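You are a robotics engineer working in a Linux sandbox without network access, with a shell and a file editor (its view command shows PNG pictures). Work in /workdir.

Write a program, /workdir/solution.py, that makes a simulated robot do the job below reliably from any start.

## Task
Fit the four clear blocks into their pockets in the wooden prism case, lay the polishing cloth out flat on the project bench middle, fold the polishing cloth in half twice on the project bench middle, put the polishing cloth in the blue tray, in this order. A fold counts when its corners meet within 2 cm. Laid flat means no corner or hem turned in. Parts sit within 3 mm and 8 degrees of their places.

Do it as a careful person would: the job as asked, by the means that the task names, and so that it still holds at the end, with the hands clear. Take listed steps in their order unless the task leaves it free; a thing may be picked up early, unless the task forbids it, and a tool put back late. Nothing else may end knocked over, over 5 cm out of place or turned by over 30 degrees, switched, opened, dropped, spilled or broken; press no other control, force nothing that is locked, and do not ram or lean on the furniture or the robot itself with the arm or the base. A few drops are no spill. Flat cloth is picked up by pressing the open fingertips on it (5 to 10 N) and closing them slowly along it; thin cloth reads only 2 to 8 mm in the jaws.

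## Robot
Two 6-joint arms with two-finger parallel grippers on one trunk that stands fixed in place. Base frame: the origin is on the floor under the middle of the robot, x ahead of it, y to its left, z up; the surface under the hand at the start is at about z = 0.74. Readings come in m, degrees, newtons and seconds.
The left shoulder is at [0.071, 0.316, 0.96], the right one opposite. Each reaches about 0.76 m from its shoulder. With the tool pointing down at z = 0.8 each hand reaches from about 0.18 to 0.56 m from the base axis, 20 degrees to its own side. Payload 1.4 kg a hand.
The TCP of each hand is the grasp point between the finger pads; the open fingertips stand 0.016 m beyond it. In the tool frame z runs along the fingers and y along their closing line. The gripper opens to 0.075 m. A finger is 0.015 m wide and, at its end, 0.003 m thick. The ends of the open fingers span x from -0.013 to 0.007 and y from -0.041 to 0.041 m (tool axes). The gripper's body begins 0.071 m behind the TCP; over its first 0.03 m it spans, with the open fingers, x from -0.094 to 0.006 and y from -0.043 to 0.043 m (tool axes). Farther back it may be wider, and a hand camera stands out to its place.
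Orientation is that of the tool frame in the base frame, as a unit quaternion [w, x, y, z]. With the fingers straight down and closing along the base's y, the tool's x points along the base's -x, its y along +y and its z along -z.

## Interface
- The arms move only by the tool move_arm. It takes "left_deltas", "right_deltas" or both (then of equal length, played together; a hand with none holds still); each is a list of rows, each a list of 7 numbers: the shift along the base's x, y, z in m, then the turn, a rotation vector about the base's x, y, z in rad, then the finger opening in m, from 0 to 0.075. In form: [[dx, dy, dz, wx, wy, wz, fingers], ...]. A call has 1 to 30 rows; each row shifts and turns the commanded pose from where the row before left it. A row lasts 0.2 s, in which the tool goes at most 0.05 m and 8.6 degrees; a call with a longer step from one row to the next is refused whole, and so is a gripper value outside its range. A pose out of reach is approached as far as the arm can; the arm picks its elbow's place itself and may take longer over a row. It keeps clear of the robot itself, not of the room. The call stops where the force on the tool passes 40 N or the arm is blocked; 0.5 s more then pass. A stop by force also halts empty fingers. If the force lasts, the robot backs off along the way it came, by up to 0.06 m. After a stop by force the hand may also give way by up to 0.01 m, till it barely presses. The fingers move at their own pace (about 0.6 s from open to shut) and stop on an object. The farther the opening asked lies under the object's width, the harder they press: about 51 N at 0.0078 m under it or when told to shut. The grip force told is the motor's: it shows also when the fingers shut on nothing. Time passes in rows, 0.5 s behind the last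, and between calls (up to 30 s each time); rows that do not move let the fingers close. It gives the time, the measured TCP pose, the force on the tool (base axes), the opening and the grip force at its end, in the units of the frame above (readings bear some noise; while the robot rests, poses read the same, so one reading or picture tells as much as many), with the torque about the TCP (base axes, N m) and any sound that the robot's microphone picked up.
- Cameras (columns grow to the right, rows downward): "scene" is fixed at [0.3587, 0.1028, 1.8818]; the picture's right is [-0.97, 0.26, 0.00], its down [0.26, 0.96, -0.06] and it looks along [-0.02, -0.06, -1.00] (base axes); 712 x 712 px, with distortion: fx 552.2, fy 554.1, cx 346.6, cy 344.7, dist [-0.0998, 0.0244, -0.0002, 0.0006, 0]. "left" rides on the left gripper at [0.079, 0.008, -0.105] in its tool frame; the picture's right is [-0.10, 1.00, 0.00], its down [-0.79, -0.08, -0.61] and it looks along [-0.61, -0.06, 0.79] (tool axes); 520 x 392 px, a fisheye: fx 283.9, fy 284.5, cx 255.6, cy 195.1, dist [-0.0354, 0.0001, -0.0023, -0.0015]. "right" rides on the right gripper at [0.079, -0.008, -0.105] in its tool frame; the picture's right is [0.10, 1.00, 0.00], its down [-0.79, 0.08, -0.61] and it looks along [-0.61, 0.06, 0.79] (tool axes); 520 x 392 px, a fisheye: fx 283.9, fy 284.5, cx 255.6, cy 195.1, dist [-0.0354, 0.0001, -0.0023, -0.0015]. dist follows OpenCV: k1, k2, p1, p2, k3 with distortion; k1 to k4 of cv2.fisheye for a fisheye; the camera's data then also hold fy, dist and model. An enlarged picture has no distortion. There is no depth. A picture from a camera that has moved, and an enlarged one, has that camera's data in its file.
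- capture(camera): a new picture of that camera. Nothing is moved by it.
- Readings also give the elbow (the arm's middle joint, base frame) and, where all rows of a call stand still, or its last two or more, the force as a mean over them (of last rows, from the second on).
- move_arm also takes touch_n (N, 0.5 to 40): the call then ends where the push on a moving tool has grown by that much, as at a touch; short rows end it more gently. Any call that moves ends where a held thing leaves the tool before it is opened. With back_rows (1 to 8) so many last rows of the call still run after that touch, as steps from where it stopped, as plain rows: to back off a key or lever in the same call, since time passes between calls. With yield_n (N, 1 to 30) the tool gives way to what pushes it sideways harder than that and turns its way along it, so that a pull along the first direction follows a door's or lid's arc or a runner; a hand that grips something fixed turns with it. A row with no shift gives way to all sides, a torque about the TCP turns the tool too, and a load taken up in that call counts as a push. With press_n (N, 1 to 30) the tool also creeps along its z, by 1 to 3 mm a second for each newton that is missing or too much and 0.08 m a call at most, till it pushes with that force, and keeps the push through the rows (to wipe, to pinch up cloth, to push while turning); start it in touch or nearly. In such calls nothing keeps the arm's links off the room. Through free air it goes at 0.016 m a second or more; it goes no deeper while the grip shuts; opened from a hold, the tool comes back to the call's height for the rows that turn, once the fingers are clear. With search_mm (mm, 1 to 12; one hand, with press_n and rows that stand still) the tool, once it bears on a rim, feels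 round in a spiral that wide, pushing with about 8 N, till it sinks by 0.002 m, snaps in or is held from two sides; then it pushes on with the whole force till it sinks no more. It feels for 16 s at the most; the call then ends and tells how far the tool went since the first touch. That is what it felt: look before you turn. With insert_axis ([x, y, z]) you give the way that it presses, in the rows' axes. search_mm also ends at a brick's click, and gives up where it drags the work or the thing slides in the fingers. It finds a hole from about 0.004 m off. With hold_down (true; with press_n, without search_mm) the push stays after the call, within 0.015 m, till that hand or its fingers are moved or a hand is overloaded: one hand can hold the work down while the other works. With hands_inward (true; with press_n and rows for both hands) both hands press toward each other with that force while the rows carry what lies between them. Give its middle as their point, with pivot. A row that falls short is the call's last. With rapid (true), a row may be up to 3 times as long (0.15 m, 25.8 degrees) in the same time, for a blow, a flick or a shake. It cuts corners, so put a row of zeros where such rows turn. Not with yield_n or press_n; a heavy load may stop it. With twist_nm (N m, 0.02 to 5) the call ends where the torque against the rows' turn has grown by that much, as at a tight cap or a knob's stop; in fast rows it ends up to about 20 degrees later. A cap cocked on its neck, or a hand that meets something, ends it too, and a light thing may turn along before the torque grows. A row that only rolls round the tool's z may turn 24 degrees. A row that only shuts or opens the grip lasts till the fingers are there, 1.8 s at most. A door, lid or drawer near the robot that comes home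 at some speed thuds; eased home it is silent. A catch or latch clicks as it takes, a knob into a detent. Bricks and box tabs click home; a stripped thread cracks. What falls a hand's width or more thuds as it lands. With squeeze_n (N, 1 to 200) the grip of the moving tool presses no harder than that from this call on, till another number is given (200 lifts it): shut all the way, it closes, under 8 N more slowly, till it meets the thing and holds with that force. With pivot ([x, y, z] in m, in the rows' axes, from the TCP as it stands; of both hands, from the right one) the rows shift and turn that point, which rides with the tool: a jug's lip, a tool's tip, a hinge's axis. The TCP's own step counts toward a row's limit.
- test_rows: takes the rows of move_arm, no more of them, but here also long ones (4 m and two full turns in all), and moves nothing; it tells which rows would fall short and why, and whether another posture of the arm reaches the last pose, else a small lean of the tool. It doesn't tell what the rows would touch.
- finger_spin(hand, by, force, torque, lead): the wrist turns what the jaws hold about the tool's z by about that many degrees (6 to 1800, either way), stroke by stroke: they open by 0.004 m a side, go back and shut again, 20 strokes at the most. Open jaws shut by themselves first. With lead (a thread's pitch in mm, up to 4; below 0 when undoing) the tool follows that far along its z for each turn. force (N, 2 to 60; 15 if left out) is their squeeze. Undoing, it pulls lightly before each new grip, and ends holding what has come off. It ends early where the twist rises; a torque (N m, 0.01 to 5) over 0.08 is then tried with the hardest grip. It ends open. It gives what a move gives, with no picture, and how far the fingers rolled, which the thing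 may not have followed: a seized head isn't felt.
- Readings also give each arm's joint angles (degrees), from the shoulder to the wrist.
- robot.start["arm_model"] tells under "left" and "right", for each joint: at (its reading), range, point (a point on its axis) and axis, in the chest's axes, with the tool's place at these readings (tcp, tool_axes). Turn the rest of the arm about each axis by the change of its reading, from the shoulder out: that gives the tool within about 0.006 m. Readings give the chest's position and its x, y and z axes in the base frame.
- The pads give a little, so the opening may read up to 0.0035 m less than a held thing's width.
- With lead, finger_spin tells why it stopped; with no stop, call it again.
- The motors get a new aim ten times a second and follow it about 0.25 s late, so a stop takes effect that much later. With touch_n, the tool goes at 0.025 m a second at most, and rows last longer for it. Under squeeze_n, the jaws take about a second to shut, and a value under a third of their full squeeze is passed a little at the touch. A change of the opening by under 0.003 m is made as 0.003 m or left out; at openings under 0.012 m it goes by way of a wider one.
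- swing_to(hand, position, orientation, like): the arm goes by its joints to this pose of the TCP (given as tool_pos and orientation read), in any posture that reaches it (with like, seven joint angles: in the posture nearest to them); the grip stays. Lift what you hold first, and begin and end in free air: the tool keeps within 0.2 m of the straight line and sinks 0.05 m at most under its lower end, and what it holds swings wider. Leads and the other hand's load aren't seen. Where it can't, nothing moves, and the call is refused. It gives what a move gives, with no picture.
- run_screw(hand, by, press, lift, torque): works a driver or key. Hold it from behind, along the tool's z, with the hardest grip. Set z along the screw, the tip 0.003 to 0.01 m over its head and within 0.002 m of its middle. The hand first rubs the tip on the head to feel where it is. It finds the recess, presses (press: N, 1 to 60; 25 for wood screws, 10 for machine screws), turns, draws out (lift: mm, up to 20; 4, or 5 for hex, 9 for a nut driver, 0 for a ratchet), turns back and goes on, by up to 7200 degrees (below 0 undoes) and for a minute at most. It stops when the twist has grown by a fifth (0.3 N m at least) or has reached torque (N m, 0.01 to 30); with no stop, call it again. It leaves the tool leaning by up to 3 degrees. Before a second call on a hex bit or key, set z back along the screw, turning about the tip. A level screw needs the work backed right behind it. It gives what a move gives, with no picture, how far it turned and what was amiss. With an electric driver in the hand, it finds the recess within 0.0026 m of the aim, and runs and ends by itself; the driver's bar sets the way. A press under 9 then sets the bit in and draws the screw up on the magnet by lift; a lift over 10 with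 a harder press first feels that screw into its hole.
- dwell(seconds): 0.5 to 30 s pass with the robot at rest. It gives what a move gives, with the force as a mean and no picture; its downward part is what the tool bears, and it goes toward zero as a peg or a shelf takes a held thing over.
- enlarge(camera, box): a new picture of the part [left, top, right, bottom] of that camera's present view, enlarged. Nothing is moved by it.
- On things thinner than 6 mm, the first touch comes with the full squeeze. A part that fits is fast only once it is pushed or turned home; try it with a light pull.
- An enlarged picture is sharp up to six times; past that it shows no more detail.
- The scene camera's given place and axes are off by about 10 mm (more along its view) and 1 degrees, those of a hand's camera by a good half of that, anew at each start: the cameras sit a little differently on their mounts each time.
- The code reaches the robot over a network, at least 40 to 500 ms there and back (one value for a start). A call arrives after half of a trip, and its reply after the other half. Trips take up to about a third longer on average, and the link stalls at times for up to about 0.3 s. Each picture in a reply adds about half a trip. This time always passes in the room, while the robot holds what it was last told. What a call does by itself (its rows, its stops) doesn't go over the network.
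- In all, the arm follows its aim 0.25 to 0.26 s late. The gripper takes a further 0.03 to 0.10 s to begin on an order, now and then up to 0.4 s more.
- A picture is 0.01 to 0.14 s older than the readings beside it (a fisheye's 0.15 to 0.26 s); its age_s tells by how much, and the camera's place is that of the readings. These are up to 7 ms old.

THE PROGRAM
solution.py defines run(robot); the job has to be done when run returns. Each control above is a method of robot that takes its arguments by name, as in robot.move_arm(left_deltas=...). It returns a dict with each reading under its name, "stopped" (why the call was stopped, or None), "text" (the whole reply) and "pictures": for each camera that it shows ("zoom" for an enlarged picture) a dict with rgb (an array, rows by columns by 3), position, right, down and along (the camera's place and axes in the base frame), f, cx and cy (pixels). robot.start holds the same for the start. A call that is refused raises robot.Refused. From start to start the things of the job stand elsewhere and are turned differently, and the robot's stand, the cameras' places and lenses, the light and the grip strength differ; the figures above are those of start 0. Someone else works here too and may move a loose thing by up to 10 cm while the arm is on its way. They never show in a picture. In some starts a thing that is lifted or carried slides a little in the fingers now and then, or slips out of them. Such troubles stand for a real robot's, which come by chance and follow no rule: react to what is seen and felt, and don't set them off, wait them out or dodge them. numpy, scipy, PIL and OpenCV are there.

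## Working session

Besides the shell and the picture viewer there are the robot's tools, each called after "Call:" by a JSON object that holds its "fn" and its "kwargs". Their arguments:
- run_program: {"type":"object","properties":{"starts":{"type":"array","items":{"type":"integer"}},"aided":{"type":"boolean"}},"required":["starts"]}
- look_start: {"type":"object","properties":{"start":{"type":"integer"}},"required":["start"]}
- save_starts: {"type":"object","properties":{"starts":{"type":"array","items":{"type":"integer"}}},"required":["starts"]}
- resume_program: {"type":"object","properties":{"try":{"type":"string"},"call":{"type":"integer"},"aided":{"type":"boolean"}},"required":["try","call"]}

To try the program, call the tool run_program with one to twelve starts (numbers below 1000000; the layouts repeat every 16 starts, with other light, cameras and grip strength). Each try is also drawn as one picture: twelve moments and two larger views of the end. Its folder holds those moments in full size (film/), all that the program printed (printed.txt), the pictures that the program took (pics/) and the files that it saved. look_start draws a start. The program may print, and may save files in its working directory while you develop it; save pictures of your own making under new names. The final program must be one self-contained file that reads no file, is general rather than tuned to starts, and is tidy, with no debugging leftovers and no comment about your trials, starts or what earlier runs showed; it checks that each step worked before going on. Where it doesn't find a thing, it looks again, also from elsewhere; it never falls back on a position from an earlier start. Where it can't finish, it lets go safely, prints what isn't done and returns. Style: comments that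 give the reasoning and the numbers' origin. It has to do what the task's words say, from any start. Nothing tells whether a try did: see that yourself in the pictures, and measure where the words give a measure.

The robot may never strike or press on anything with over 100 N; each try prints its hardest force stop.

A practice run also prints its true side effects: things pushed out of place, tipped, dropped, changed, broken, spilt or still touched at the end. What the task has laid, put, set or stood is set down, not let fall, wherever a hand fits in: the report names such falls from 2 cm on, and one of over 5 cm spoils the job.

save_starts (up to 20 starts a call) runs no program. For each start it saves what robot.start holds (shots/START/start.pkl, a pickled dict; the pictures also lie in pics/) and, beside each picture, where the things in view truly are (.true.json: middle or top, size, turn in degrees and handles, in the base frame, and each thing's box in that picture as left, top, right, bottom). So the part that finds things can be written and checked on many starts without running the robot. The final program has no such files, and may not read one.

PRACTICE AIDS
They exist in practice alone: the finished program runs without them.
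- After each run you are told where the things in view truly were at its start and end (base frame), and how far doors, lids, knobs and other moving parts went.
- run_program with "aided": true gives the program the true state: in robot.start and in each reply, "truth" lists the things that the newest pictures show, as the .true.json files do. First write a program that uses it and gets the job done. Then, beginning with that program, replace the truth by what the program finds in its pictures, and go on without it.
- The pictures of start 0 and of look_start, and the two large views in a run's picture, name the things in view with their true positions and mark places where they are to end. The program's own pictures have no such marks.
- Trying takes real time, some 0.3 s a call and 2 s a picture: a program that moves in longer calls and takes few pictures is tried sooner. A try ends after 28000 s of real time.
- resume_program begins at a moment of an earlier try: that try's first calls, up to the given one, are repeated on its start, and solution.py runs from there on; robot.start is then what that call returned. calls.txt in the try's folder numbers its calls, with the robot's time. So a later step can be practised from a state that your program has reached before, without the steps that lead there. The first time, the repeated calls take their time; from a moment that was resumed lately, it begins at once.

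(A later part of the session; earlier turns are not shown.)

```bash
cd /workdir && for s in 34 40 42; do echo "=== $s"; wc -l runs/070_start$s/log.txt; cut -c1-220 runs/070_start$s/log.txt | head -120; done
```

```text
=== 34
142 runs/070_start34/log.txt
find tray [ 0.4081 -0.1236  0.7551] -0.6081850877836797 0.9956331877729258
find tray [ 0.4081 -0.1236  0.755 ] -0.6141640596948219 0.9912663755458515
calibrated 10
find case [0.5306 0.6775 0.7422] -105.41468176348296 0.9351351351351351
find case [0.5306 0.6776 0.7417] -105.41388924325138 0.9216216216216216
calibrated 18
ready 63 218.35810708999634
find board [0.3024 0.5447 0.73  ] 96.89960724877649 0.8690476190476191
stock ['triangle', 'half-round', 'oblong', 'round'] [array([0.2772, 0.4956, 0.76  ]), array([0.3443, 0.5047, 0.76  ]), array([0.2911, 0.5774, 0.76  ]), array([0.37  , 0.6007, 0.76  ])]
 spot [0.2772 0.4956 0.76  ] {'triangle': 0.89, 'half-round': 0.37, 'oblong': 0.2, 'round': 0.27}
 spot [0.3443 0.5047 0.76  ] {'triangle': 0.34, 'half-round': 0.49, 'oblong': 0.88, 'round': 0.34}
 spot [0.2911 0.5774 0.76  ] {'triangle': 0.24, 'half-round': 0.89, 'oblong': 0.43, 'round': 0.23}
 spot [0.37   0.6007 0.76  ] {'triangle': 0.21, 'half-round': 0.28, 'oblong': 0.43, 'round': 0.87}
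hardest 3.676125698622802
options [('triangle', 7.0, True), ('oblong', 3.2, True), ('half-round', 4.0, False), ('round', 0.3, True)]
98 hover round 0.74 [ 0.1601  0.4983 -0.0129 -0.0704 -0.1639 -2.3884]
100 down [-1.0782 -0.5319 -1.2778 -0.2881  0.3612  0.0753]
101 gripped 0.0362 0.0373
104 in hand 0.68 [ 0.2978  0.0396  0.7685  0.1627  0.3211 -0.3314]
106 case 0.83 [-0.4906 -0.0755  0.1584  0.0153 -0.0015  0.0349]
108 low [ 0.1387  0.1318  1.0105 -0.0897 -0.1523  0.3581]
109 slid [  0.454   -3.3688 -10.6143  -0.0927   1.2408   0.5211] 0.6
110 in [-0.0809 -2.8647 -0.4444 -0.1291  0.7238 -0.1399] [0.2 0.3 0.2] [ 0.7898 -0.6134  0.    ]
hardest 3.676125698622804
options [('triangle', 7.0, True), ('oblong', 3.2, True), ('half-round', 4.0, False)]
116 hover oblong 0.97 [-0.0313 -0.0043 -0.1524 -0.6276  0.2456  0.0568]
118 down [-1.4222 -0.4855 -0.4967 -0.3047  0.8272  0.0792]
119 gripped 0.0269 0.028
122 in hand 0.92 [ 0.0325  0.0943  0.9422  0.1834 -0.5345  0.5626]
124 case 0.9 [-0.02   -0.3905 -0.0763  0.1927 -0.1135  0.5448]
126 low [-1.042  -1.3717 -0.2018 -0.441   0.4641  0.2713]
127 slid [ 0.8014  1.2858 -1.1269 -0.989   0.0698 -0.5905] 2.3
128 in [ 0.6762  3.5224  9.8114 -0.3287 -0.1352 -0.4888] [0.5 0.5 2.9] [-0.5031  0.8642  0.    ]
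129 rocked [ 1.3817  4.2718 10.3405 -0.2637 -0.1455 -0.0951] [-2.9 -3.7  3.9]
132 in hand 0.92 [-0.0445 -0.0103  0.0013  0.0547  0.0167  0.0608]
134 case 0.86 [ 0.4345  1.6919  0.1281  0.1842 -0.1284 -0.3767]
136 low [ 0.1368  0.2772  0.0439 -0.4152  0.5352 -0.04  ]
137 slid [-0.9489 -5.1788 -7.231  -0.7162  1.2233  0.4914] 0.0
138 in [-1.4365 -4.2885  1.105  -0.9116  1.5736  0.2427] [0.5 0.2 3.8] [ 0.4974 -0.8675  0.    ]
hardest 3.6761256986227995
options [('triangle', 7.2, True), ('half-round', 4.1, False)]
144 hover half-round 0.97 [-0.0264  0.4287  0.0113 -0.0412 -0.0074  0.1405]
146 down [ 0.7606 -0.7481  1.0499 -0.0234  0.1223  0.1397]
147 gripped 0.0269 0.028
find case [0.5275 0.6723 0.7409] -104.6207493432756 0.9683098591549296
stock ['half-round'] [array([0.2977, 0.5928, 0.76  ])]
 spot [0.2977 0.5928 0.76  ] {'half-round': 0.88}
hardest 2.9161355235208957
options [('triangle', 6.0, False), ('half-round', 2.7, True)]
166 hover half-round 0.82 [ 0.6809 -0.357   0.0033  0.2507  0.3498 -0.0539]
168 down [ 0.0084 -0.6899  0.1453 -0.6142  0.1729  0.0724]
169 gripped 0.0266 0.028
stock ['half-round'] [array([0.4025, 0.5749, 0.76  ])]
 spot [0.4025 0.5749 0.76  ] {'half-round': 0.75}
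hardest 2.9161355235208957
options [('triangle', 6.0, False), ('half-round', 11.9, False)]
186 hover triangle 0.85 [-0.3064 -0.0967 -0.0699 -0.6188  0.2822  0.1445]
188 down [-0.3366 -0.0651 -0.7552 -0.045   0.5909 -0.2011]
189 gripped 0.0437 0.045
stock ['triangle'] [array([0.3191, 0.5326, 0.76  ])]
 spot [0.3191 0.5326 0.76  ] {'triangle': 0.93}
hardest 2.9161355235208957
options [('half-round', 12.9, False), ('triangle', 4.9, True)]
205 hover triangle 0.74 [-0.4532  0.9983 -0.0688 -0.3685  0.4005  1.8595]
207 down [-0.4243 -0.525  -0.5826 -0.7347  0.6369 -0.1363]
208 gripped 0.0437 0.045
212 in hand 0.45 [-0.0042 -0.0955 -0.0911  0.3467 -0.6659  0.1881]
214 case 0.83 [ 0.5807  1.0559  0.4812 -0.004  -0.1718  0.0124]
216 low [ 1.4083  1.5843  0.8022 -0.0447  0.7109  0.2174]
217 slid [ -6.2552  -6.9773 -11.3064  -0.3549   0.9777   0.4819] 0.0
218 in [-5.21   -6.3831  0.2104 -0.6675  1.399   0.379 ] [-2.4 -1.8  3.4] [-0.7023 -0.7119  0.    ]
hardest 1.1664000000000017
options [('half-round', 12.6, False)]
225 hover half-round 0.9 [-0.1302  0.0727  0.1799 -0.4853  0.2256 -0.359 ]
227 down [ 3.4698  6.4655 -8.0289  1.4345 -1.3078  0.3574]
find case [0.5203 0.666  0.7408] -105.36565346578615 0.9789915966386554
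stock ['half-round'] [array([0.4026, 0.5745, 0.76  ])]
 spot [0.4026 0.5745 0.76  ] {'half-round': 0.74}
hardest 0.705600000000002
options [('half-round', 11.9, False)]
243 hover half-round 0.92 [-0.3805 -0.0213  0.0229 -0.6485  0.4231 -0.1315]
245 down [ 4.2224  7.2329 -7.7362  1.8106 -1.5565  0.4369]
find board [0.3035 0.5457 0.7298] 97.00148562796936 0.8988095238095238
stock ['half-round'] [array([0.4029, 0.5745, 0.76  ])]
 spot [0.4029 0.5745 0.76  ] {'half-round': 0.67}
hardest 0.705600000000002
options [('half-round', 11.2, False)]
261 hover half-round 0.83 [-0.6323 -1.2652  0.1486 -0.0449  1.161   0.2731]
263 down [ -2.9957  -3.5027 -15.217   -0.3096  -0.219    0.0791]
stock ['half-round'] [array([0.4004, 0.566 , 0.76  ])]
 spot [0.4004 0.566  0.76  ] {'half-round': 0.91}
hardest 0.705600000000002
options [('half-round', 2.1, True)]
279 hover half-round 0.91 [ 0.3227 -0.2986 -0.0743  0.3275  0.2797 -0.6154]
281 down [-6.0629 -2.4353 -3.5377 -0.4874  0.5252  0.577 ]
stock ['half-round'] [array([0.4056, 0.5584, 0.76  ])]
 spot [0.4056 0.5584 0.76  ] {'half-round': 0.74}
hardest 0.705600000000002
options [('half-round', 12.2, False)]
296 hover half-round 0.76 [-1.7302 -1.5483 -0.142   0.7174 -0.7627 -0.152 ]
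298 down [-6.6887 -3.6494  8.9137 -0.2832  0.8371 -0.0916]
stock ['half-round'] [array([0.4058, 0.5582, 0.76  ])]
 spot [0.4058 0.5582 0.76  ] {'half-round': 0.73}
hardest 0.705600000000002
options [('half-round', 12.2, False)]
313 hover half-round 0.78 [-1.78   -1.3767 -0.1012  0.6184 -0.6733 -0.1501]
315 down [-6.0117 -3.2177  9.0605 -0.1904  0.4996  0.074 ]
stock ['half-round'] [array([0.4056, 0.5584, 0.76  ])]
 spot [0.4056 0.5584 0.76  ] {'half-round': 0.72}
hardest 0.705600000000002
options [('half-round', 11.2, False)]
330 hover half-round 0.61 [ 0.0372  0.4    -0.1937 -0.3532  0.1696 -0.1524]
332 down [-4.2957 -0.8895  4.9172  0.5448 -0.0291 -0.0442]
stock ['half-round'] [array([0.4065, 0.5585, 0.76  ])]
 spot [0.4065 0.5585 0.76  ] {'half-round': 0.73}
hardest 0.705600000000002
options [('half-round', 10.7, False)]
347 hover half-round 0.67 [ 0.1955  0.2649 -0.0489 -0.3208  0.3828 -0.0276]
349 down [-0.8857  0.4595 -2.9844  1.1322 -1.1681 -0.1819]
350 gripped 0.054 0.056
=== 40
123 runs/070_start40/log.txt
find tray [ 0.3305 -0.1425  0.7304] 78.41047422996107 0.9617224880382775
find tray [ 0.3307 -0.1423  0.731 ] 78.42220834621111 0.9569377990430622
calibrated 10
find case [0.4728 0.5256 0.7328] -94.08445960566449 0.5466666666666666
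find case [0.4727 0.5256 0.7329] -94.10998902928472 0.5466666666666666
calibrated 18
ready 63 212.93657445907593
find board [0.2692 0.5866 0.7334] 89.30491163947218 0.8988095238095238
stock ['triangle', 'half-round', 'oblong', 'round'] [array([0.282 , 0.2255, 0.76  ]), array([0.1673, 0.0026, 0.76  ]), array([0.3333, 0.5164, 0.76  ]), array([0.2692, 0.6082, 0.76  ])]
 spot [0.282  0.2255 0.76  ] {'triangle': 0.19, 'half-round': 0.21, 'oblong': 0.18, 'round': 0.21}
 spot [0.1673 0.0026 0.76  ] {'triangle': 0.24, 'half-round': 0.08, 'oblong': 0.23, 'round': 0.17}
 spot [0.3333 0.5164 0.76  ] {'triangle': 0.38, 'half-round': 0.54, 'oblong': 0.86, 'round': 0.38}
 spot [0.2692 0.6082 0.76  ] {'triangle': 0.29, 'half-round': 0.9, 'oblong': 0.42, 'round': 0.24}
hardest 0.014400000000000298
options [('oblong', 0.6, True), ('half-round', 0.1, True)]
98 hover half-round 0.97 [-0.7622 -0.1469  0.0396 -0.1259 -0.0317  0.11  ]
100 down [-0.1512  0.4967  0.1754 -0.06    0.3325 -0.0012]
101 gripped 0.0267 0.028
104 in hand 0.8 [ 0.1369  0.1164  0.0861 -1.8409  0.2994 -0.0651]
106 case 0.93 [ 0.5091 -0.2838  0.6678 -0.0313  0.0059  0.0869]
108 low [ 1.8678  0.4517  1.0808  0.3558  0.1255 -0.0261]
109 slid [ 0.1495 -0.9742 -9.6778 -0.0321  1.8629 -0.102 ] 2.8
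110 in [ 0.1078 -0.2968  0.9975  0.124   1.1472 -0.0841] [2.5 1.5 3.2] [ 0.9973 -0.073   0.    ]
find board [0.2692 0.5866 0.7334] 89.30209888529178 0.8928571428571429
stock ['triangle', 'round'] [array([0.2227, 0.3031, 0.76  ]), array([0.283, 0.238, 0.76 ]), array([0.282 , 0.1787, 0.76  ])]
 spot [0.2227 0.3031 0.76  ] {'triangle': 0.0, 'round': 0.0}
 spot [0.283 0.238 0.76 ] {'triangle': 0.22, 'round': 0.22}
 spot [0.282  0.1787 0.76  ] {'triangle': 0.17, 'round': 0.11}
hardest 0.014400000000000298
options [('oblong', 0.6, True)]
140 hover oblong 0.87 [-0.3356  0.0904 -0.1022 -0.0478  0.0709 -0.1041]
142 down [-0.5743 -0.223   0.2526  0.7036  0.2786 -0.0065]
143 gripped 0.027 0.028
146 in hand 0.89 [ 0.1594  0.3756  0.8544 -0.3179 -0.2197  0.2072]
148 case 0.97 [ 0.3555  0.1434  0.0453  0.0207 -0.0249 -0.0829]
150 low [-0.0202  0.063   0.6631 -0.6236  0.7703 -0.156 ]
151 slid [-2.8692  2.8916 -9.8043 -0.5637  0.7889 -0.155 ] 0.0
152 in [-2.1662  2.1657 -0.4584 -0.4318  0.7028 -0.1578] [-0.8 -0.3  3.3] [-0.6525  0.7578  0.    ]
find case [0.4753 0.5269 0.7382] -94.2879342706573 0.8231046931407943
find board [0.2692 0.5866 0.7334] 89.31044159220015 0.9345238095238095
stock ['triangle', 'round'] [array([ 0.1822, -0.1226,  0.76  ])]
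 spot [ 0.1822 -0.1226  0.76  ] {'triangle': 0.17, 'round': 0.12}
hardest 0.014400000000000298
options []
find board [0.2692 0.5866 0.7333] 89.30571842057942 0.9404761904761905
stock ['triangle', 'round'] []
hardest 0.014400000000000298
options []
find board [0.2692 0.5866 0.7333] 89.30887885725276 0.9285714285714286
stock ['triangle', 'round'] [array([ 0.1812, -0.1256,  0.76  ])]
 spot [ 0.1812 -0.1256  0.76  ] {'triangle': 0.21, 'round': 0.15}
hardest 0.014400000000000298
options []
find board [0.2692 0.5866 0.7333] 89.30741995999232 0.9404761904761905
stock ['triangle', 'round'] [array([ 0.1818, -0.1229,  0.76  ])]
 spot [ 0.1818 -0.1229  0.76  ] {'triangle': 0.17, 'round': 0.06}
hardest 0.014400000000000298
options []
find board [0.2692 0.5866 0.7334] 89.31191735097971 0.9345238095238095
stock ['triangle', 'round'] [array([ 0.1793, -0.1058,  0.76  ])]
 spot [ 0.1793 -0.1058  0.76  ] {'triangle': 0.15, 'round': 0.05}
hardest 0.014400000000000298
options []
find board [0.2692 0.5866 0.7334] 89.31362753319357 0.9345238095238095
stock ['triangle', 'round'] [array([0.2688, 0.4265, 0.76  ]), array([ 0.1971, -0.0572,  0.76  ])]
 spot [0.2688 0.4265 0.76  ] {'triangle': 0.0, 'round': 0.0}
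 spot [ 0.1971 -0.0572  0.76  ] {'triangle': 0.32, 'round': 0.14}
hardest 0.014400000000000298
options []
find board [0.2692 0.5866 0.7333] 89.30931109789321 0.9345238095238095
stock ['triangle', 'round'] [array([ 0.1845, -0.1128,  0.76  ])]
 spot [ 0.1845 -0.1128  0.76  ] {'triangle': 0.16, 'round': 0.04}
hardest 0.014400000000000298
options []
find board [0.2692 0.5866 0.7333] 89.31066012816699 0.9285714285714286
stock ['triangle', 'round'] [array([ 0.1945, -0.0696,  0.76  ]), array([ 0.1833, -0.1128,  0.76  ])]
 spot [ 0.1945 -0.0696  0.76  ] {'triangle': 0.23, 'round': 0.16}
 spot [ 0.1833 -0.1128  0.76  ] {'triangle': 0.16, 'round': 0.04}
hardest 0.014400000000000298
options []
find board [0.2692 0.5866 0.7333] 89.3070616313365 0.9345238095238095
stock ['triangle', 'round'] [array([ 0.1868, -0.1038,  0.76  ])]
 spot [ 0.1868 -0.1038  0.76  ] {'triangle': 0.18, 'round': 0.07}
hardest 0.014400000000000298
options []
find board [0.2692 0.5866 0.7333] 89.30671100079344 0.9345238095238095
stock ['triangle', 'round'] [array([ 0.1822, -0.1252,  0.76  ])]
 spot [ 0.1822 -0.1252  0.76  ] {'triangle': 0.25, 'round': 0.18}
hardest 0.014400000000000298
options []
find board [0.2692 0.5866 0.7333] 89.30498778857023 0.9345238095238095
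stock ['triangle', 'round'] [array([0.2641, 0.392 , 0.76  ]), array([0.2682, 0.4333, 0.76  ]), array([ 0.1789, -0.1351,  0.76  ])]
 spot [0.2641 0.392  0.76  ] {'triangle': 0.0, 'round': 0.0}
 spot [0.2682 0.4333 0.76  ] {'triangle': 0.0, 'round': 0.0}
 spot [ 0.1789 -0.1351  0.76  ] {'triangle': 0.03, 'round': 0.15}
hardest 0.014400000000000298
options []
find board [0.2692 0.5866 0.7334] 89.31360106835379 0.9345238095238095
stock ['triangle', 'round'] [array([ 0.1611, -0.1063,  0.76  ]), array([ 0.1823, -0.124 ,  0.76  ])]
 spot [ 0.1611 -0.1063  0.76  ] {'triangle': 0.18, 'round': 0.14}
 spot [ 0.1823 -0.124   0.76  ] {'triangle': 0.37, 'round': 0.03}
hardest 0.014400000000000298
options []
find board [0.2692 0.5866 0.7333] 89.30667048571263 0.9285714285714286
stock ['triangle', 'round'] [array([ 0.1965, -0.0609,  0.76  ])]
 spot [ 0.1965 -0.0609  0.76  ] {'triangle': 0.22, 'round': 0.13}
hardest 0.014400000000000298
options []
find board [0.2692 0.5866 0.7333] 89.30659109287949 0.9345238095238095
stock ['triangle', 'round'] [array([ 0.1978, -0.056 ,  0.76  ]), array([ 0.1815, -0.1279,  0.76  ])]
 spot [ 0.1978 -0.056   0.76  ] {'triangle': 0.24, 'round': 0.14}
 spot [ 0.1815 -0.1279  0.76  ] {'triangle': 0.18, 'round': 0.14}
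hardest 0.014400000000000298
options []
Traceback (most recent call last):
  File "solution.py", line 2643, in run
    BlockJob(place).work()
    ~~~~~~~~~~~~~~~~~~~~^^
  File "solution.py", line 1765, in work
    raise Trouble("these blocks aren't in their pockets: " + ", ".join(BLOCKS.keys() - CASE.filled))
=== 42
203 runs/070_start42/log.txt
find tray [ 0.4077 -0.1785  0.7461] -2.997176431655012 0.9086021505376344
find tray [ 0.4077 -0.1785  0.746 ] -2.991384754142148 0.9139784946236559
calibrated 10
find case [0.576  0.449  0.7368] -100.265537941769 0.6792452830188679
find case [0.576 0.449 0.737] -100.26175427269905 0.6792452830188679
calibrated 18
ready 64 209.9228503704071
find board [0.372  0.441  0.7289] 90.13402845345934 0.9464285714285714
stock ['triangle', 'half-round', 'oblong', 'round'] [array([0.2714, 0.4706, 0.76  ]), array([0.3411, 0.3958, 0.76  ]), array([0.3613, 0.4874, 0.76  ]), array([0.4409, 0.5423, 0.76  ])]
 spot [0.2714 0.4706 0.76  ] {'triangle': 0.37, 'half-round': 0.75, 'oblong': 0.37, 'round': 0.2}
 spot [0.3411 0.3958 0.76  ] {'triangle': 0.82, 'half-round': 0.4, 'oblong': 0.28, 'round': 0.23}
 spot [0.3613 0.4874 0.76  ] {'triangle': 0.25, 'half-round': 0.24, 'oblong': 0.35, 'round': 0.88}
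 spot [0.4409 0.5423 0.76  ] {'triangle': 0.41, 'half-round': 0.53, 'oblong': 0.68, 'round': 0.29}
hardest 1.5998576509212914
options [('half-round', 11.7, False), ('triangle', 1.4, True), ('round', 0.1, True), ('oblong', 0.5, True)]
100 hover round 0.0 [0. 0. 0. 0. 0. 0.]
find board [0.3721 0.441  0.7292] 90.12198045561176 0.9518072289156626
stock ['round'] [array([0.4035, 0.4033, 0.76  ])]
 spot [0.4035 0.4033 0.76  ] {'round': 0.87}
hardest 1.5998576509212914
options [('half-round', 10.8, False), ('triangle', 1.4, True), ('oblong', 0.5, True), ('round', 0.1, True)]
116 hover round 0.84 [-0.359   0.1314  0.0672 -0.1285 -0.0609 -1.1261]
118 down [ 0.3845 -0.0785 -0.7705 -0.2448  0.0881 -0.2925]
119 gripped 0.036 0.0373
122 in hand 0.81 [ 2.4868 -1.1735 -0.957  -2.6493  4.2554  9.2425]
124 case 0.98 [-0.1931 -0.6168 -0.102  -0.0034  0.1     0.0464]
126 low [-1.6999 -0.1485  0.4887 -0.2088  0.5535 -0.0586]
127 slid [-1.1829  0.1266 -2.084  -1.3432  1.3869  0.0636] 3.1
128 in [-0.2999  2.8288 -0.7526 -1.0043  1.0278 -0.0295] [ 1.3 -0.5  1.9] [0.1769 0.9842 0.    ]
hardest 1.5959254445711013
options [('half-round', 10.8, False), ('triangle', 1.4, True), ('oblong', 0.5, True)]
134 hover oblong 1.0 [-0.7747  0.4503 -0.1068 -0.6531 -0.0031  0.4759]
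136 down [-1.5921 -1.9868 -1.6381 -0.5085  0.6726  0.1043]
137 gripped 0.0269 0.028
140 in hand 1.0 [-0.3059 -0.2818 -0.6393  1.0636 -0.8433 -0.5914]
142 case 0.98 [-0.5271  3.4072 -0.6255  0.0231  0.0088 -0.9438]
144 low [ 4.5174  1.5553  3.9187  0.3351 -0.654  -0.0113]
145 slid [-2.5765 -0.2253 -3.6096  0.3026  0.3278  0.2896] 4.2
146 in [-2.0229 -0.3316  9.349   0.5599 -0.0039 -0.0199] [1.3 1.3 6.7] [ 0.5573 -0.8303  0.    ]
147 rocked [-1.4077 -0.3668  0.4231  0.2656 -0.2347 -0.0474] [0.2 0.3 0. ]
hardest 1.2368183096219325
options [('half-round', 10.4, False), ('triangle', 1.5, True)]
153 hover triangle 0.79 [ 0.2834  0.2891 -0.1706 -0.173  -0.434   0.0273]
155 down [ 0.6876  0.0095  0.6818  0.0371  0.4653 -0.1254]
156 gripped 0.0437 0.045
160 in hand 0.69 [ 0.121   0.0016  0.6976 -0.218  -0.0872 -0.8947]
162 case 0.95 [-0.8417 -1.3102  0.0126 -0.014  -0.0211  0.4367]
164 low [ 1.797   0.4813  6.1489  0.0438 -0.0114  0.0232]
165 slid [-1.0288 -1.6603 -5.5156  0.5552 -1.      0.5512] 1.1
166 in [-4.3321 -4.0701  0.4152  0.029   0.285   0.255 ] [-2.2 -0.7  2.5] [-0.652  -0.7582  0.    ]
hardest 1.2837516347959967
options [('half-round', 10.2, False)]
172 hover half-round 0.69 [-2.0507  0.5368  0.0073  0.0133 -0.0806 -0.1192]
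174 down [ 1.1159  1.1216  1.2744 -0.0521  0.4004 -0.18  ]
175 gripped 0.0539 0.056
find case [0.566  0.4454 0.7362] -99.9093646072962 0.8907563025210085
find board [0.3721 0.4409 0.7292] 90.13393651553248 0.9698795180722891
stock ['half-round'] [array([0.3616, 0.4929, 0.76  ])]
 spot [0.3616 0.4929 0.76  ] {'half-round': 0.89}
hardest 1.1664
options [('half-round', 2.8, True)]
193 hover half-round 0.92 [-1.2148 -0.6985  0.1078 -0.1424  0.4103  1.3732]
195 down [-0.7199 -0.0685 -1.2219 -0.3289  0.2095  0.0174]
196 gripped 0.0266 0.028
200 in hand 0.74 [ 0.2389 -0.2611  0.0442  0.0042  0.2226 -0.5579]
202 case 0.98 [-0.0272 -0.571   0.949   0.0218  0.0026  0.0218]
204 low [ 2.8577 -0.0229  6.0113 -0.2022 -0.2365 -0.053 ]
205 slid [-2.0705  1.5197 -7.3008 -0.8649 -0.6378 -0.2814] 0.6
206 in [-2.2146  1.3565 -0.9374 -0.3946 -0.2065 -0.3166] [-2.5  0.6  1.8] [-0.5752  0.818   0.    ]
  inspect case 0.89 [-2.4     1.5896 -0.3979  0.0573 -0.0506 -0.8251]
  inspect case 0.93 [-0.766  -0.0191  0.5029  0.1997  0.0958 -0.0689]
  inspect triangle 0.94 [-0.2631 -0.6884 -0.5018  0.9141 -0.2727  0.197 ]
  inspect half-round 0.76 [-2.1177  0.4394  1.6473 -1.0926 -4.219  -0.5807]
  inspect oblong 0.85 [-0.0521 -0.3765 -0.7563 -0.0015  0.1766 -0.2548]
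  inspect round 1.0 [-0.0146 -0.043  -0.2638  0.2174  0.1293  0.1043]
blocks done 214 697.9153881072998
find case [0.5631 0.4457 0.7364] -100.78581607057207 0.9489795918367347
lane [0.455 0.07 ] middle 0.10500000000000076 shift [-0.     -0.1232 -0.    ] ['tray', 'case', 'board', 'round', 'oblong', 'triangle', 'half-round', 'shirt', 'tub']
find tray [ 0.4232 -0.1964  0.7402] -2.608836901717196 0.9354838709677419
   tray grip 0.0028 [-0.63 -0.14  0.79]
find tray [ 0.4251 -0.3157  0.7414] -2.4704592162378027 0.9947643979057592
233 == r0 share 0.16 quad [114. 294.  73. 206.] flaw 17 
 tips [([0.472, -0.094], 0.02, 0.04, False), ([0.488, 0.1], 0.0, 0.01, False), ([0.491, 0.182], 0.26, 0.52, False), ([0.435, 0.183], 0.08, 0.16, False), ([0.423, 0.169], 0.53, 1.05, False)]
 pair 2.1 [array([ 0.464, -0.064]), array([0.437, 0.149])] 11
   miss [-2.4 -1.4  1.2 -0.1 -0.2 -0.1]
   miss [-0.1  0.2  1.1 -0.1 -0.1  0.4]
   felt right [-4.6 -1.9  0.1 -0.7  0.5 -0.1]
   felt left [-2.   0.4 -0.7  0.1  0.5  0.3]
   237 right shut [-4.6 -1.9 -0.  -0.7  0.5 -0.1] F [-0.44 -0.43 10.31] 0.0024 55.4 [11. 10.]
   237 left shut [-2.   0.4 -0.   0.1  0.5  0.3] F [-0.24  0.11  9.46] 0.0021 58.7 [11. 10.]
   up [0.0024, 0.0021]
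 laid -1 0.311 [0.0024, 0.0021] [0.01935676186791161, 0.5259482786062859]
254 == r1 share 0.41 quad [132. 310. 261. 352.] flaw 45 
 tips [([0.31, -0.118], 0.02, np.float64(0.1), True), ([0.462, 0.161], 0.88, np.float64(2.56), False), ([0.367, 0.267], 0.04, np.float64(0.32), False), ([0.35, 0.282], 0.0, np.float64(0.17), False), ([0.327, 0.299], 0.29
 pair 5.4 [array([ 0.314, -0.088]), array([0.4405, 0.1411])] -29
   miss [-0.8 -0.7 -0.7 -0.4  0.2 -0.1]
   miss [ 0.6  1.2  0.5 -0.2  0.4  0.1]
   felt right [-1.5 -1.9 -0.2 -0.5  0.3 -0.1]
   felt left [-1.7  2.  -0.5  0.1  0.8 -0.1]
   258 right shut [-1.5 -1.9 -0.1 -0.5  0.3 -0.1] F [ 0.23  0.02 12.56] 0.0042 6.1 [-29.   8.]
   258 left shut [-1.7  2.  -0.3  0.1  0.8 -0.1] F [-0.02  0.38 10.12] 0.0018 58.8 [-29.  10.]
   up [0.0018, 0.0018]
 laid 1 0.272 [0.0018, 0.0018] [0.01935676186791161, 0.8751154367516365]
271 == r2 share 0.90 quad [337. 303. 343. 346.] flaw 10 
  gaps [[0.66, 0.23], [0.31, 0.22], [0.33, -0.13], [0.68, -0.12]] [13.  8. 16. 41.] 43
  hem [0.32 0.04] [14.  6.] 0.023
  hem [0.67 0.06] [29.  6.] 0.065
   miss [-2.  -2.4 -0.4 -0.3  0.1 -0.4]
   miss [ 0.9  2.  -0.1  0.1  0.5  0. ]
   felt right [-2.8 -0.8 -0.6  0.1  0.2 -0.3]
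   felt left [-0.1  1.5 -0.4  0.1  0.5  0.1]
   275 right shut [-2.8 -0.8 -0.5  0.1  0.2 -0.3] F [ 0.   -0.1  11.26] 0.0021 31.3 [ 2. 10.]
   275 left shut [-0.1  1.5 -0.1  0.1  0.5  0.1] F [ 0.24  0.04 11.36] 0.0018 58.7 [ 2. 10.]
   up [0.0021, 0.0018]
 laid -1 0.269 [0.0021, 0.0018] [0.0, 1.0]
286 == r3 share 0.96 quad [340. 345. 337. 348.] flaw 6 
  gaps [[0.29, 0.24], [0.28, -0.11], [0.63, -0.12], [0.64, 0.23]] [ 4.  4.  7. 14.] 15
 askew 6.5 [0.34 0.33 0.  ]
 iron left 2.7 [0.64 0.23] 14
292 == r4 share 0.96 quad [340. 345. 337. 348.] flaw 6 
```

```bash
cd /workdir && wc -l src/[a-m]_*.py && cat src/i_blockjob.py
```

```text
   259 src/a_geom.py
   243 src/b_motion.py
   293 src/c_fit.py
    85 src/d_calib.py
    82 src/e_room.py
    99 src/f_blocks.py
   175 src/g_plan.py
   152 src/h_setup.py
   377 src/i_blockjob.py
   128 src/j_cloth.py
   281 src/k_clothhands.py
   455 src/l_clothjob.py
    30 src/m_run.py
  2659 total


# ---------------------------------------------------------------------------
# Fitting the blocks into the case
# ---------------------------------------------------------------------------

def at_rest(name, T, views):
    """A block that lies within 6 degrees of flat on a face lies flat, on the bench or on the board."""
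    normals = np.r_[at_height(BLOCKS[name].normals, 0), [EZ, -EZ]] @ T[:3, :3].T
    lowest = normals[normals[:, 2].argmin()]
    if lowest[2] > -math.cos(6 * DEG):
        return T
    T = pose(turn(np.cross(lowest, -EZ)) @ T[:3, :3], T[:3, 3])
    foot = lowest_of(name, T)
    level = min(BENCH_Z + vec(0, BOARD_HEIGHT), key=lambda z: abs(z - foot - 0.001))
    return fit_shape(BLOCKS[name], raised(T, level - foot), views, (0.002, 0.001, 0.0008), LEVEL)[0]


# The headings, in each block's frame, in which it has a corner or a round side to go first.
LEADS = {"triangle": vec(90, 210, 330) * DEG, "half-round": vec(90, 60, 120, 225, 315) * DEG,
         "oblong": vec(45, 135, 225, 315) * DEG, "round": np.arange(0, 360, 45) * DEG}
DEPTH = CASE.FOAM - CASE.FLOOR


class BlockJob:
    """The case and the blocks stand on the left, where only the left arm reaches."""

    def __init__(self, place):
        self.place, self.rig, self.room, self.hand = place, place.rig, place.room, place.rig.left
        self.random = np.random.default_rng(0)
        self.loose = {}
        self.doubted = set()        # blocks that the hand's camera missed the last time it came over them
        self.case_home = place.pose_of(CASE)[:3, 3]

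    # What lies where

    def pocket(self, name):
        """The pose of a block that is seated."""
        return self.place.pose_of(CASE) @ pose(None, (*CASE.POCKETS[name], CASE.FLOOR + BLOCK_HEIGHT / 2))

    def note(self, name, T):
        """Notes where a loose block lies; T is None if that isn't known."""
        CASE.filled.discard(name)
        self.loose.pop(name, None)
        self.room.things.pop(name, None)
        if T is not None:
            self.loose[name], self.room.things[name] = T, (BLOCKS[name], T)

    def note_seated(self, *names):
        """Notes these blocks as seated, and all seated ones as lying where the case is now."""
        CASE.filled.update(names)
        for name in CASE.filled:
            self.loose.pop(name, None)
            self.room.things[name] = BLOCKS[name], self.pocket(name)

    def spots(self, plan):
        """Where loose blocks seem to lie: small patches that are greener than the bench, and not dark."""
        red, green, _ = plan.logs.transpose(2, 0, 1)
        x, y = plan.xy.transpose(2, 0, 1)
        mask = ((green - red > 0.055) & (green > -0.6) & plan.seen & ~plan.taken
                & (x > self.room.front + 0.002) & (x < self.room.front + 0.53) & (y < self.room.left - 0.015))
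        for name in CASE.filled:
            mask &= ~plan.covered(apply(self.pocket(name), at_height(widened(OUTLINES[name], 0.005), 0)))
        spots = []
        for blob in blobs_in(ndimage.binary_opening(mask, iterations=3), 0.00035, plan.step):
            points = plan.xy[blob].astype(np.float32)
            count = int(len(points) * plan.step ** 2 / 0.0029) + 1       # blocks that touch show as one patch
            if count <= 3:
                spots += list(cv2.kmeans(points, count, None, (cv2.TERM_CRITERIA_MAX_ITER, 20, 0), 3, cv2.KMEANS_PP_CENTERS)[2])
        spots = [(np.linalg.norm(spot - self.hand.shoulder[:2]), vec(*spot, plan.z)) for spot in spots]
        return [spot for reach, spot in sorted(spots, key=lambda item: item[0]) if reach < 0.72]

    def close_views(self, spot, radius, distance):
        """Enlarged views of a spot from two sides."""
        poses = (viewpoints_round(self.room, self.hand, spot, (distance,))
                 or viewpoints_round(self.room, self.hand, spot, (distance + 0.08, distance + 0.16)))
        views = []
        for T in spread_out(self.hand, poses, 2) if poses else []:
            self.place.travel(self.hand, T, OPEN)
            views.append(self.rig.look(self.hand, ball(spot, radius)))
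        return views

    def take_stock(self):
        """Finds the loose blocks. Those that still lie where they were need no second look."""
        spots = self.spots(self.place.survey())
        self.note_seated()
        for name, T in list(self.loose.items()):
            others = [spot for spot in spots if np.linalg.norm((spot - T[:3, 3])[:2]) > 0.015]
            if len(others) == len(spots):
                self.note(name, None)
            spots = others
        missing = [name for name in BLOCKS if name not in self.loose and name not in CASE.filled]
        spots = spots[:len(missing) + 1] if missing else []
        log('stock', missing, spots)
        from_above = [self.rig.look(None, ball(spot, 0.09)) for spot in spots]
        seen = []
        for spot, view in zip(spots, from_above):
            views = [view] + self.close_views(spot, 0.05, 0.24)
            levels = (CASE.FLOOR, CASE.FOAM) if self.room.within("case", spot) > 0 else (0, BOARD_HEIGHT)
            seen.append((views, identify(missing, spot, levels, views, self.random)))
            log(' spot', spot, {n: round(float(s), 2) for n, (s, _) in seen[-1][1].items()})
        shares = np.array([[found[name][0] for name in missing] for _, found in seen]).reshape(len(seen), len(missing))
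        for i, j in zip(*linear_sum_assignment(shares, maximize=True)):
            name, (views, found) = missing[j], seen[i]
            T = found[name][1]
            if shares[i, j] > 0.42:
                self.note(name, T if self.room.within("case", T[:3, 3]) > 0 else at_rest(name, T, views))

    def inspect(self, names):
        """Looks from two sides whether these blocks are seated: their tops must be where they belong
        against the case in the same pictures. Gives the names of those that aren't."""
        views = self.close_views(self.place.pose_of(CASE)[:3, 3] + 0.02 * EZ, 0.125, 0.26)
        self.note_seated(*names)
        for i, view in enumerate(views):
            T, share = sight(view, CASE, self.place.pose_of(CASE), 0.11)
            log('  inspect case', round(share, 2), gap(self.place.pose_of(CASE), T) * S6)
            if i == 0 and share > 0.5:
                self.place.enter(CASE, T)
            view.T = self.place.pose_of(CASE) @ inverse(T) @ view.T
        amiss = []
        for name in names:
            seated = self.pocket(name)
            T, share = fit_shape(BLOCK_TOPS[name], seated, views, (0.004, 0.002, 0.0012, 0.0008), vec(0.001, 0.001, 0.003, 0.05, 0.05, 0.05))
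            log('  inspect', name, round(share, 2), gap(seated, T) * S6)
            if share < 0.55 or abs(T[2, 3] - seated[2, 3]) > 0.003 or T[2, 2] < math.cos(7 * DEG):
                amiss.append(name)
                self.note(name, None)
        self.note_seated()
        return amiss

    def refit(self, name, T, view, spreads, strays, axes=np.eye(3)):
        """A block's pose near T in one view, and the share of its edges that were found. The fit keeps
        to `spreads`; where that fails, the block is first sought in the directions `strays`."""
        fit = fit_shape(BLOCKS[name], T, [view], (0.004, 0.003, 0.002, 0.0012, 0.0008), spreads, axes)
        if fit[1] > 0.65:
            return fit
        stages = stages_for([view], T[:3, 3])
        rough = best_pose(name, T[None, :3, :3], T[None, :3, 3], [view], stages, self.random, strays, axes)[0]
        return max(fit, fit_shape(BLOCKS[name], rough, [view], (0.002, 0.0012, 0.0008), spreads, axes), key=lambda fit: fit[1])

    # Taking and carrying

    def highest_over(self, T):
        """The pose up to 6 cm above T from which the hand can travel, as far as it is in reach."""
        poses = [raised(T, dz) for dz in np.arange(0, 0.061, 0.01)]
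        return ([T] + list(itertools.takewhile(self.hand.reaches, poses)))[-1]

    def let_go(self, opening):
        rig, hand = self.rig, self.hand
        rig.set_grip(hand, opening, rows=2)
        clear = shifted(hand.aim, way_out(hand.aim) * 0.04)
        rig.move(hand, clear, self.highest_over(clear), speed=0.1)

    def holds(self, grasp):
        """The pads give, so the opening may read 3.5 mm short of the block."""
        return -0.005 < self.hand.opening - grasp.width < 0.002

    def pick(self, name, move):
        """Takes a block; gives its pose in the tool's frame, or None."""
        rig, hand, block = self.rig, self.hand, self.loose[name]
        self.note(name, None)
        grasp = block @ move.grasp.tool
        hover = shifted(grasp, way_out(grasp) * 0.04)
        self.place.travel(hand, self.highest_over(hover), move.opening)
        rig.move(hand, hover)
        view = rig.look(hand, ball(block[:3, 3], 0.045))
        seen, share = self.refit(name, block, view, vec(0.003, 0.003, 2e-4, 0.01, 0.01, 0.1), vec(1, 1, 0, 0, 0, 1))
        log(rig.robot.n, 'hover', name, round(share, 2), gap(block, seen) * S6)
        if share < 0.4 and name in self.doubted:
            seen = block        # found here anew, so it is only that its tint doesn't show, as against the blue shirt
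        elif share < 0.4 or np.linalg.norm(gap(block, seen)[:3]) > 0.008:
            self.doubted.add(name)
            return None         # someone has moved it
        self.doubted.discard(name)
        grasp = seen @ move.grasp.tool
        rig.home_in(hand, shifted(grasp, way_out(grasp) * 0.018), grasp)
        log(rig.robot.n, 'down', gap(grasp, hand.at) * S6)
        if np.linalg.norm(gap(grasp, hand.at)[:3]) > 0.006:
            return None
        # The jaws centre the block and turn it square to them; the rest of the error stays.
        miss, y = gap(move.grasp.tool, inverse(seen) @ hand.at), move.grasp.tool[:3, 1]
        held = inverse(nudged(move.grasp.tool, np.r_[miss[:3] - y * (miss[:3] @ y), y * (miss[3:] @ y)]))
        rig.set_grip(hand, move.grasp.width - 0.009, rows=3)
        log(rig.robot.n, 'gripped', hand.opening, move.grasp.width)
        return held if self.holds(move.grasp) else None

    def carry(self, name, held, goal):
        """Takes a held block up, across and down to its pose `goal`, as low as the things on the way allow."""
        hand, start = self.hand, self.hand.aim
        end = goal @ inverse(held)
        points = np.r_[apply(held, np.r_[BLOCKS[name].corners, COARSE_BLOCKS[name].wire[0]]), finger_points(hand.opening)]
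        # Dropped while it is being turned over, a block may roll away. So that is done just over the board.
        turned_over = (start @ held)[2, :3] @ goal[2, :3] < 0.7
        heights = [BOARD_HEIGHT + 0.009, BOARD_HEIGHT + 0.02] * int(turned_over) + list(CARRY_HEIGHT + vec(0, 0.012, 0.025, 0.045))

        def lifted(T, height):
            return raised(T, max(0, height - apply(T, points)[:, 2].min()))

        for height in BENCH_Z + np.array(heights):
            across = [lifted(T, height) for T in sweep(hand, lifted(start, height), lifted(end, height), 0.13)]
            if all(self.room.clearance(apply(T, points)) > 0.006 and self.room.body_clearance(hand, T) > 0.005 for T in across):
                break
        way = line(start, lifted(start, height), 0.08) + across
        if way[-1][2, 3] > end[2, 3] + 0.001:
            way += line(way[-1], end, 0.08)
        return self.rig.play({hand: eased(start, unhurried(hand, start, way))}) is None

    def lay_down(self, name, held, goal):
        """Sets a held block down a little above its goal, so that it isn't pressed into the bench."""
        return self.carry(name, held, raised(goal, 0.002))

    def set_aside(self, name, held):
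        """Lays a held block down on a free spot, the way up that it has in the hand."""
        block = self.hand.aim @ held
        for _, spot in Planner(self.room, self.hand, name).free_spots(block[:3, 3]):
            swing = heading(spot - self.hand.shoulder) - heading(block[:3, 3] - self.hand.shoulder)
            goal = pose(turn(EZ * swing) @ block[:3, :3], spot)
            goal = raised(goal, spot[2] - lowest_of(name, goal))
            if self.hand.reaches(goal @ inverse(held)):
                self.lay_down(name, held, goal)
                return

    # Seating

    def look_at_case(self, name, held):
        """From over the pocket: notes where the case is now, and gives the block's pose in the hand."""
        rig, hand, case = self.rig, self.hand, self.place.pose_of(CASE)
        view = rig.look(hand, ball((hand.at @ held)[:3, 3], 0.05))
        # One view tells depth poorly, so the block is taken to have slid down rather than away.
        seen, share = self.refit(name, hand.at @ held, view, vec(3e-4, 3e-4, 6e-4, 0.04, 0.04, 0.04), vec(0.6, 0.6, 1, 1, 1, 1))
        log(rig.robot.n, 'in hand', round(share, 2), gap(hand.at @ held, seen) * S6)
        rig.robot.note('fit', name=name, T=seen, what='held')
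        if share > 0.45:
            held = inverse(hand.at) @ seen
        view = rig.look(hand)
        outline = np.round(view.project(apply(hand.at @ held, BLOCKS[name].corners * 1.1))).astype(np.int32)
        cv2.fillConvexPoly(view.blind, cv2.convexHull(outline), 1)
        T, share = fit_shape(CASE, case, [view], (0.008, 0.005, 0.003, 0.002, 0.0012), vec(0.02, 0.02, 0.002, 0.005, 0.005, 0.2))
        log(rig.robot.n, 'case', round(share, 2), gap(case, T) * S6)
        if share < 0.5:
            return held, False
        self.place.enter(CASE, T)
        self.note_seated()
        return held, True

    def slide_in(self, name, held, goal, lead):
        """The pockets leave 1 mm of play and the arm is good to 2. So the block comes down tilted and
        4 mm short, with its corner toward `lead` dipping into the pocket, and slides on until the walls
        have guided it home; the light case gives way a little. Says whether the block sank."""
        rig, hand = self.rig, self.hand

        def tool(forward_by, height, tilt=5 * DEG):
            T = pose(turn(np.cross(EZ, lead) * tilt) @ goal[:3, :3], goal[:3, 3])
            T = raised(T, BENCH_Z + CASE.FOAM + height - lowest_of(name, T))
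            return shifted(T, lead * (forward_by + math.sin(tilt) * BLOCK_HEIGHT / 2)) @ inverse(held)

        def pushed(T, newtons):
            return hand.pressing(shifted(T, -miss), newtons)

        home = goal @ inverse(held)
        miss = rig.home_in(hand, tool(-0.004, 0.012), tool(-0.004, 0.002))
        log(rig.robot.n, 'low', gap(tool(-0.004, 0.002), hand.at) * S6)
        rig.move(hand, pushed(tool(-0.004, -0.003), 1.5), pushed(tool(0.007, -0.004), 2), speed=0.02)
        # Friction holds the soft arm back, so it is sent on by what it lags.
        lag = np.clip((tool(0.003, 0) - hand.at)[:3, 3] @ lead, 0, 0.006)
        log(rig.robot.n, 'slid', gap(tool(0, 0), hand.at) * S6, round(lag * 1e3, 1))
        rig.move(hand, pushed(tool(0.007 + lag, -0.004), 2), pushed(tool(0.003 + lag / 2, 0.002 - DEPTH, 0), 2.5), speed=0.02)
        log(rig.robot.n, 'in', gap(home, hand.at) * S6, hand.force, lead)
        if hand.at[2, 3] - home[2, 3] > 0.002:      # it may only be canted: rock it under a light push
            resting = raised(home, hand.at[2, 3] - home[2, 3] - 0.004)
            rock = [pushed(nudged(resting, np.r_[0.005 * along(a), 0.035 * along(a + math.pi / 2) + 0.04 * math.sin(a) * EZ]), 3.5)
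                    for a in np.arange(0, 720, 60) * DEG]
            rig.play({hand: rock + [pushed(home, 2)] * 2})
            log(rig.robot.n, 'rocked', gap(home, hand.at) * S6, hand.force)
        return hand.at[2, 3] - home[2, 3] < 0.003

    def seat(self, name, move, held):
        """Puts a held block into its pocket; says whether it sank."""
        rig, hand = self.rig, self.hand
        way_round, tried = inverse(self.pocket(name)) @ move.goal, []
        for _ in range(4):
            over = raised(self.pocket(name) @ way_round, CARRY_HEIGHT - CASE.FLOOR)
            if not self.carry(name, held, over) or not self.holds(move.grasp):
                return False
            held, found = self.look_at_case(name, held)
            goal = self.pocket(name) @ way_round
            drift = self.place.pose_of(CASE)[:3, 3] - self.case_home
            leads = []
            for angle in LEADS[name]:
                lead = goal[:3, :3] @ along(angle)
                tilted = pose(turn(np.cross(EZ, lead) * 5 * DEG) @ goal[:3, :3], goal[:3, 3] + 0.012 * EZ) @ inverse(held)
                slack = spare(hand.joints(tilted))
                if found and slack > 0 and hand.reaches(goal @ inverse(held), margin=0):
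                    # Best is a lead not tried yet, which nudges the case back to where it stood.
                    leads.append((max(0, 1 - slack / (8 * DEG)) + max(0, 1 - self.room.body_clearance(hand, tilted) / 0.01)
                                  + 30 * lead @ drift + tried.count(angle) + 0.4 * (name == "half-round") * (angle != 90 * DEG), angle))
            if not leads:
                break
            tried.append(min(leads)[1])
            if self.slide_in(name, held, goal, goal[:3, :3] @ along(tried[-1])):
                return self.holds(move.grasp)
        if self.holds(move.grasp):
            self.set_aside(name, held)
        return False

    def draw_case_nearer(self):
        """Where a pocket is at the edge of the arm's reach, draws the case 3 cm toward the shoulder:
        with the shut fingers in an empty pocket, or by a block that is seated."""
        rig, hand, case = self.rig, self.hand, self.place.pose_of(CASE)
        pull = -0.03 * along(heading(case[:3, 3] - hand.shoulder))
        handles = []
        for name in BLOCKS:
            pocket = self.pocket(name)
            # Pulled off its middle, the case also turns.
            turning = 40 * abs(cross2(unit(pull), pocket[:3, 3] - case[:3, 3])) - 20 * unit(pull) @ (pocket[:3, 3] - case[:3, 3])
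            if name in CASE.filled:
                planner = Planner(self.room, hand, name)
                handles += [(cost + turning, pocket @ grasp.tool, opening, grasp.width - 0.009, 0.002)
                            for cost, grasp, opening in planner.picks(pocket, [g for g in grasps_for(name) if g.seats])[:1]]
            else:
                for lean in vec(10, 20, 30) * DEG:
                    R = tool_axes(heading(-pull), lean)
                    T = pose(R, pocket[:3, 3] - 0.009 * EZ - R @ vec(0.0025, 0, TIP))
                    handles.append((pose_cost(self.room, hand, T, 0, ("case",)) + turning, T, 0, 0, 0.012))
        cost, T, opening, grip, slack = min(handles, key=lambda handle: handle[0])
        log('draw case', cost, T[:3, 3])
        if cost < math.inf:
            self.place.travel(hand, self.highest_over(raised(T, 0.04)), opening)
            rig.home_in(hand, raised(T, 0.02), T)
            rig.set_grip(hand, grip, rows=2)
            rig.move(hand, shifted(hand.aim, pull + unit(pull) * slack), speed=0.03)
            rig.move(hand, shifted(hand.aim, -unit(pull) * 0.004))
            self.let_go(opening)
        self.place.survey()
        self.note_seated()

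    def hardest_pocket(self):
        """The cost of seating a block in the least handy of the empty pockets."""
        return max(min([cost for cost, _ in Planner(self.room, self.hand, name).seating_grasps(self.pocket(name))], default=math.inf)
                   for name in BLOCKS if name not in CASE.filled)

    def work(self):
        """Goes on until all four blocks are seen to be seated."""
        drawn = 0
        for _ in range(16):
            if len(CASE.filled) == len(BLOCKS) and not self.inspect(list(BLOCKS)):
                return
            if len(self.loose) + len(CASE.filled) < len(BLOCKS):
                self.take_stock()
            sunk = [name for name, T in self.loose.items() if np.linalg.norm(gap(self.pocket(name), T)[:3]) < 0.004]
            if sunk:
                lying = {name: self.loose[name] for name in sunk}
                for name in self.inspect(sunk):
                    self.note(name, lying[name])
                if len(CASE.filled) == len(BLOCKS):
                    continue
            hardest = self.hardest_pocket()
            log('hardest', hardest)
            if hardest > (1e9 if drawn else 4.2) and drawn < 3:
                drawn += 1
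                self.draw_case_nearer()
                continue
            options = [(moves[0], name) for name, T in self.loose.items()
                       for moves in [Planner(self.room, self.hand, name).moves(T, self.pocket(name))] if moves]
            log('options', [(name, round(float(m.cost), 1), m.seats) for m, name in options])
            if not options:
                self.loose.clear()      # look at them anew
                continue
            # A block that lies on the case is in the others' way.
            move, name = min(options, key=lambda option: option[0].cost - 9 * (self.room.within("case", self.loose[option[1]][:3, 3]) > 0))
            held = self.pick(name, move)
            if held is not None and not move.seats:
                self.lay_down(name, held, move.goal)
            elif held is not None and self.seat(name, move, held):
                self.note_seated(name)
            self.let_go(move.opening if held is None else move.grasp.width + 0.007)
        raise Trouble("these blocks aren't in their pockets: " + ", ".join(BLOCKS.keys() - CASE.filled))
```

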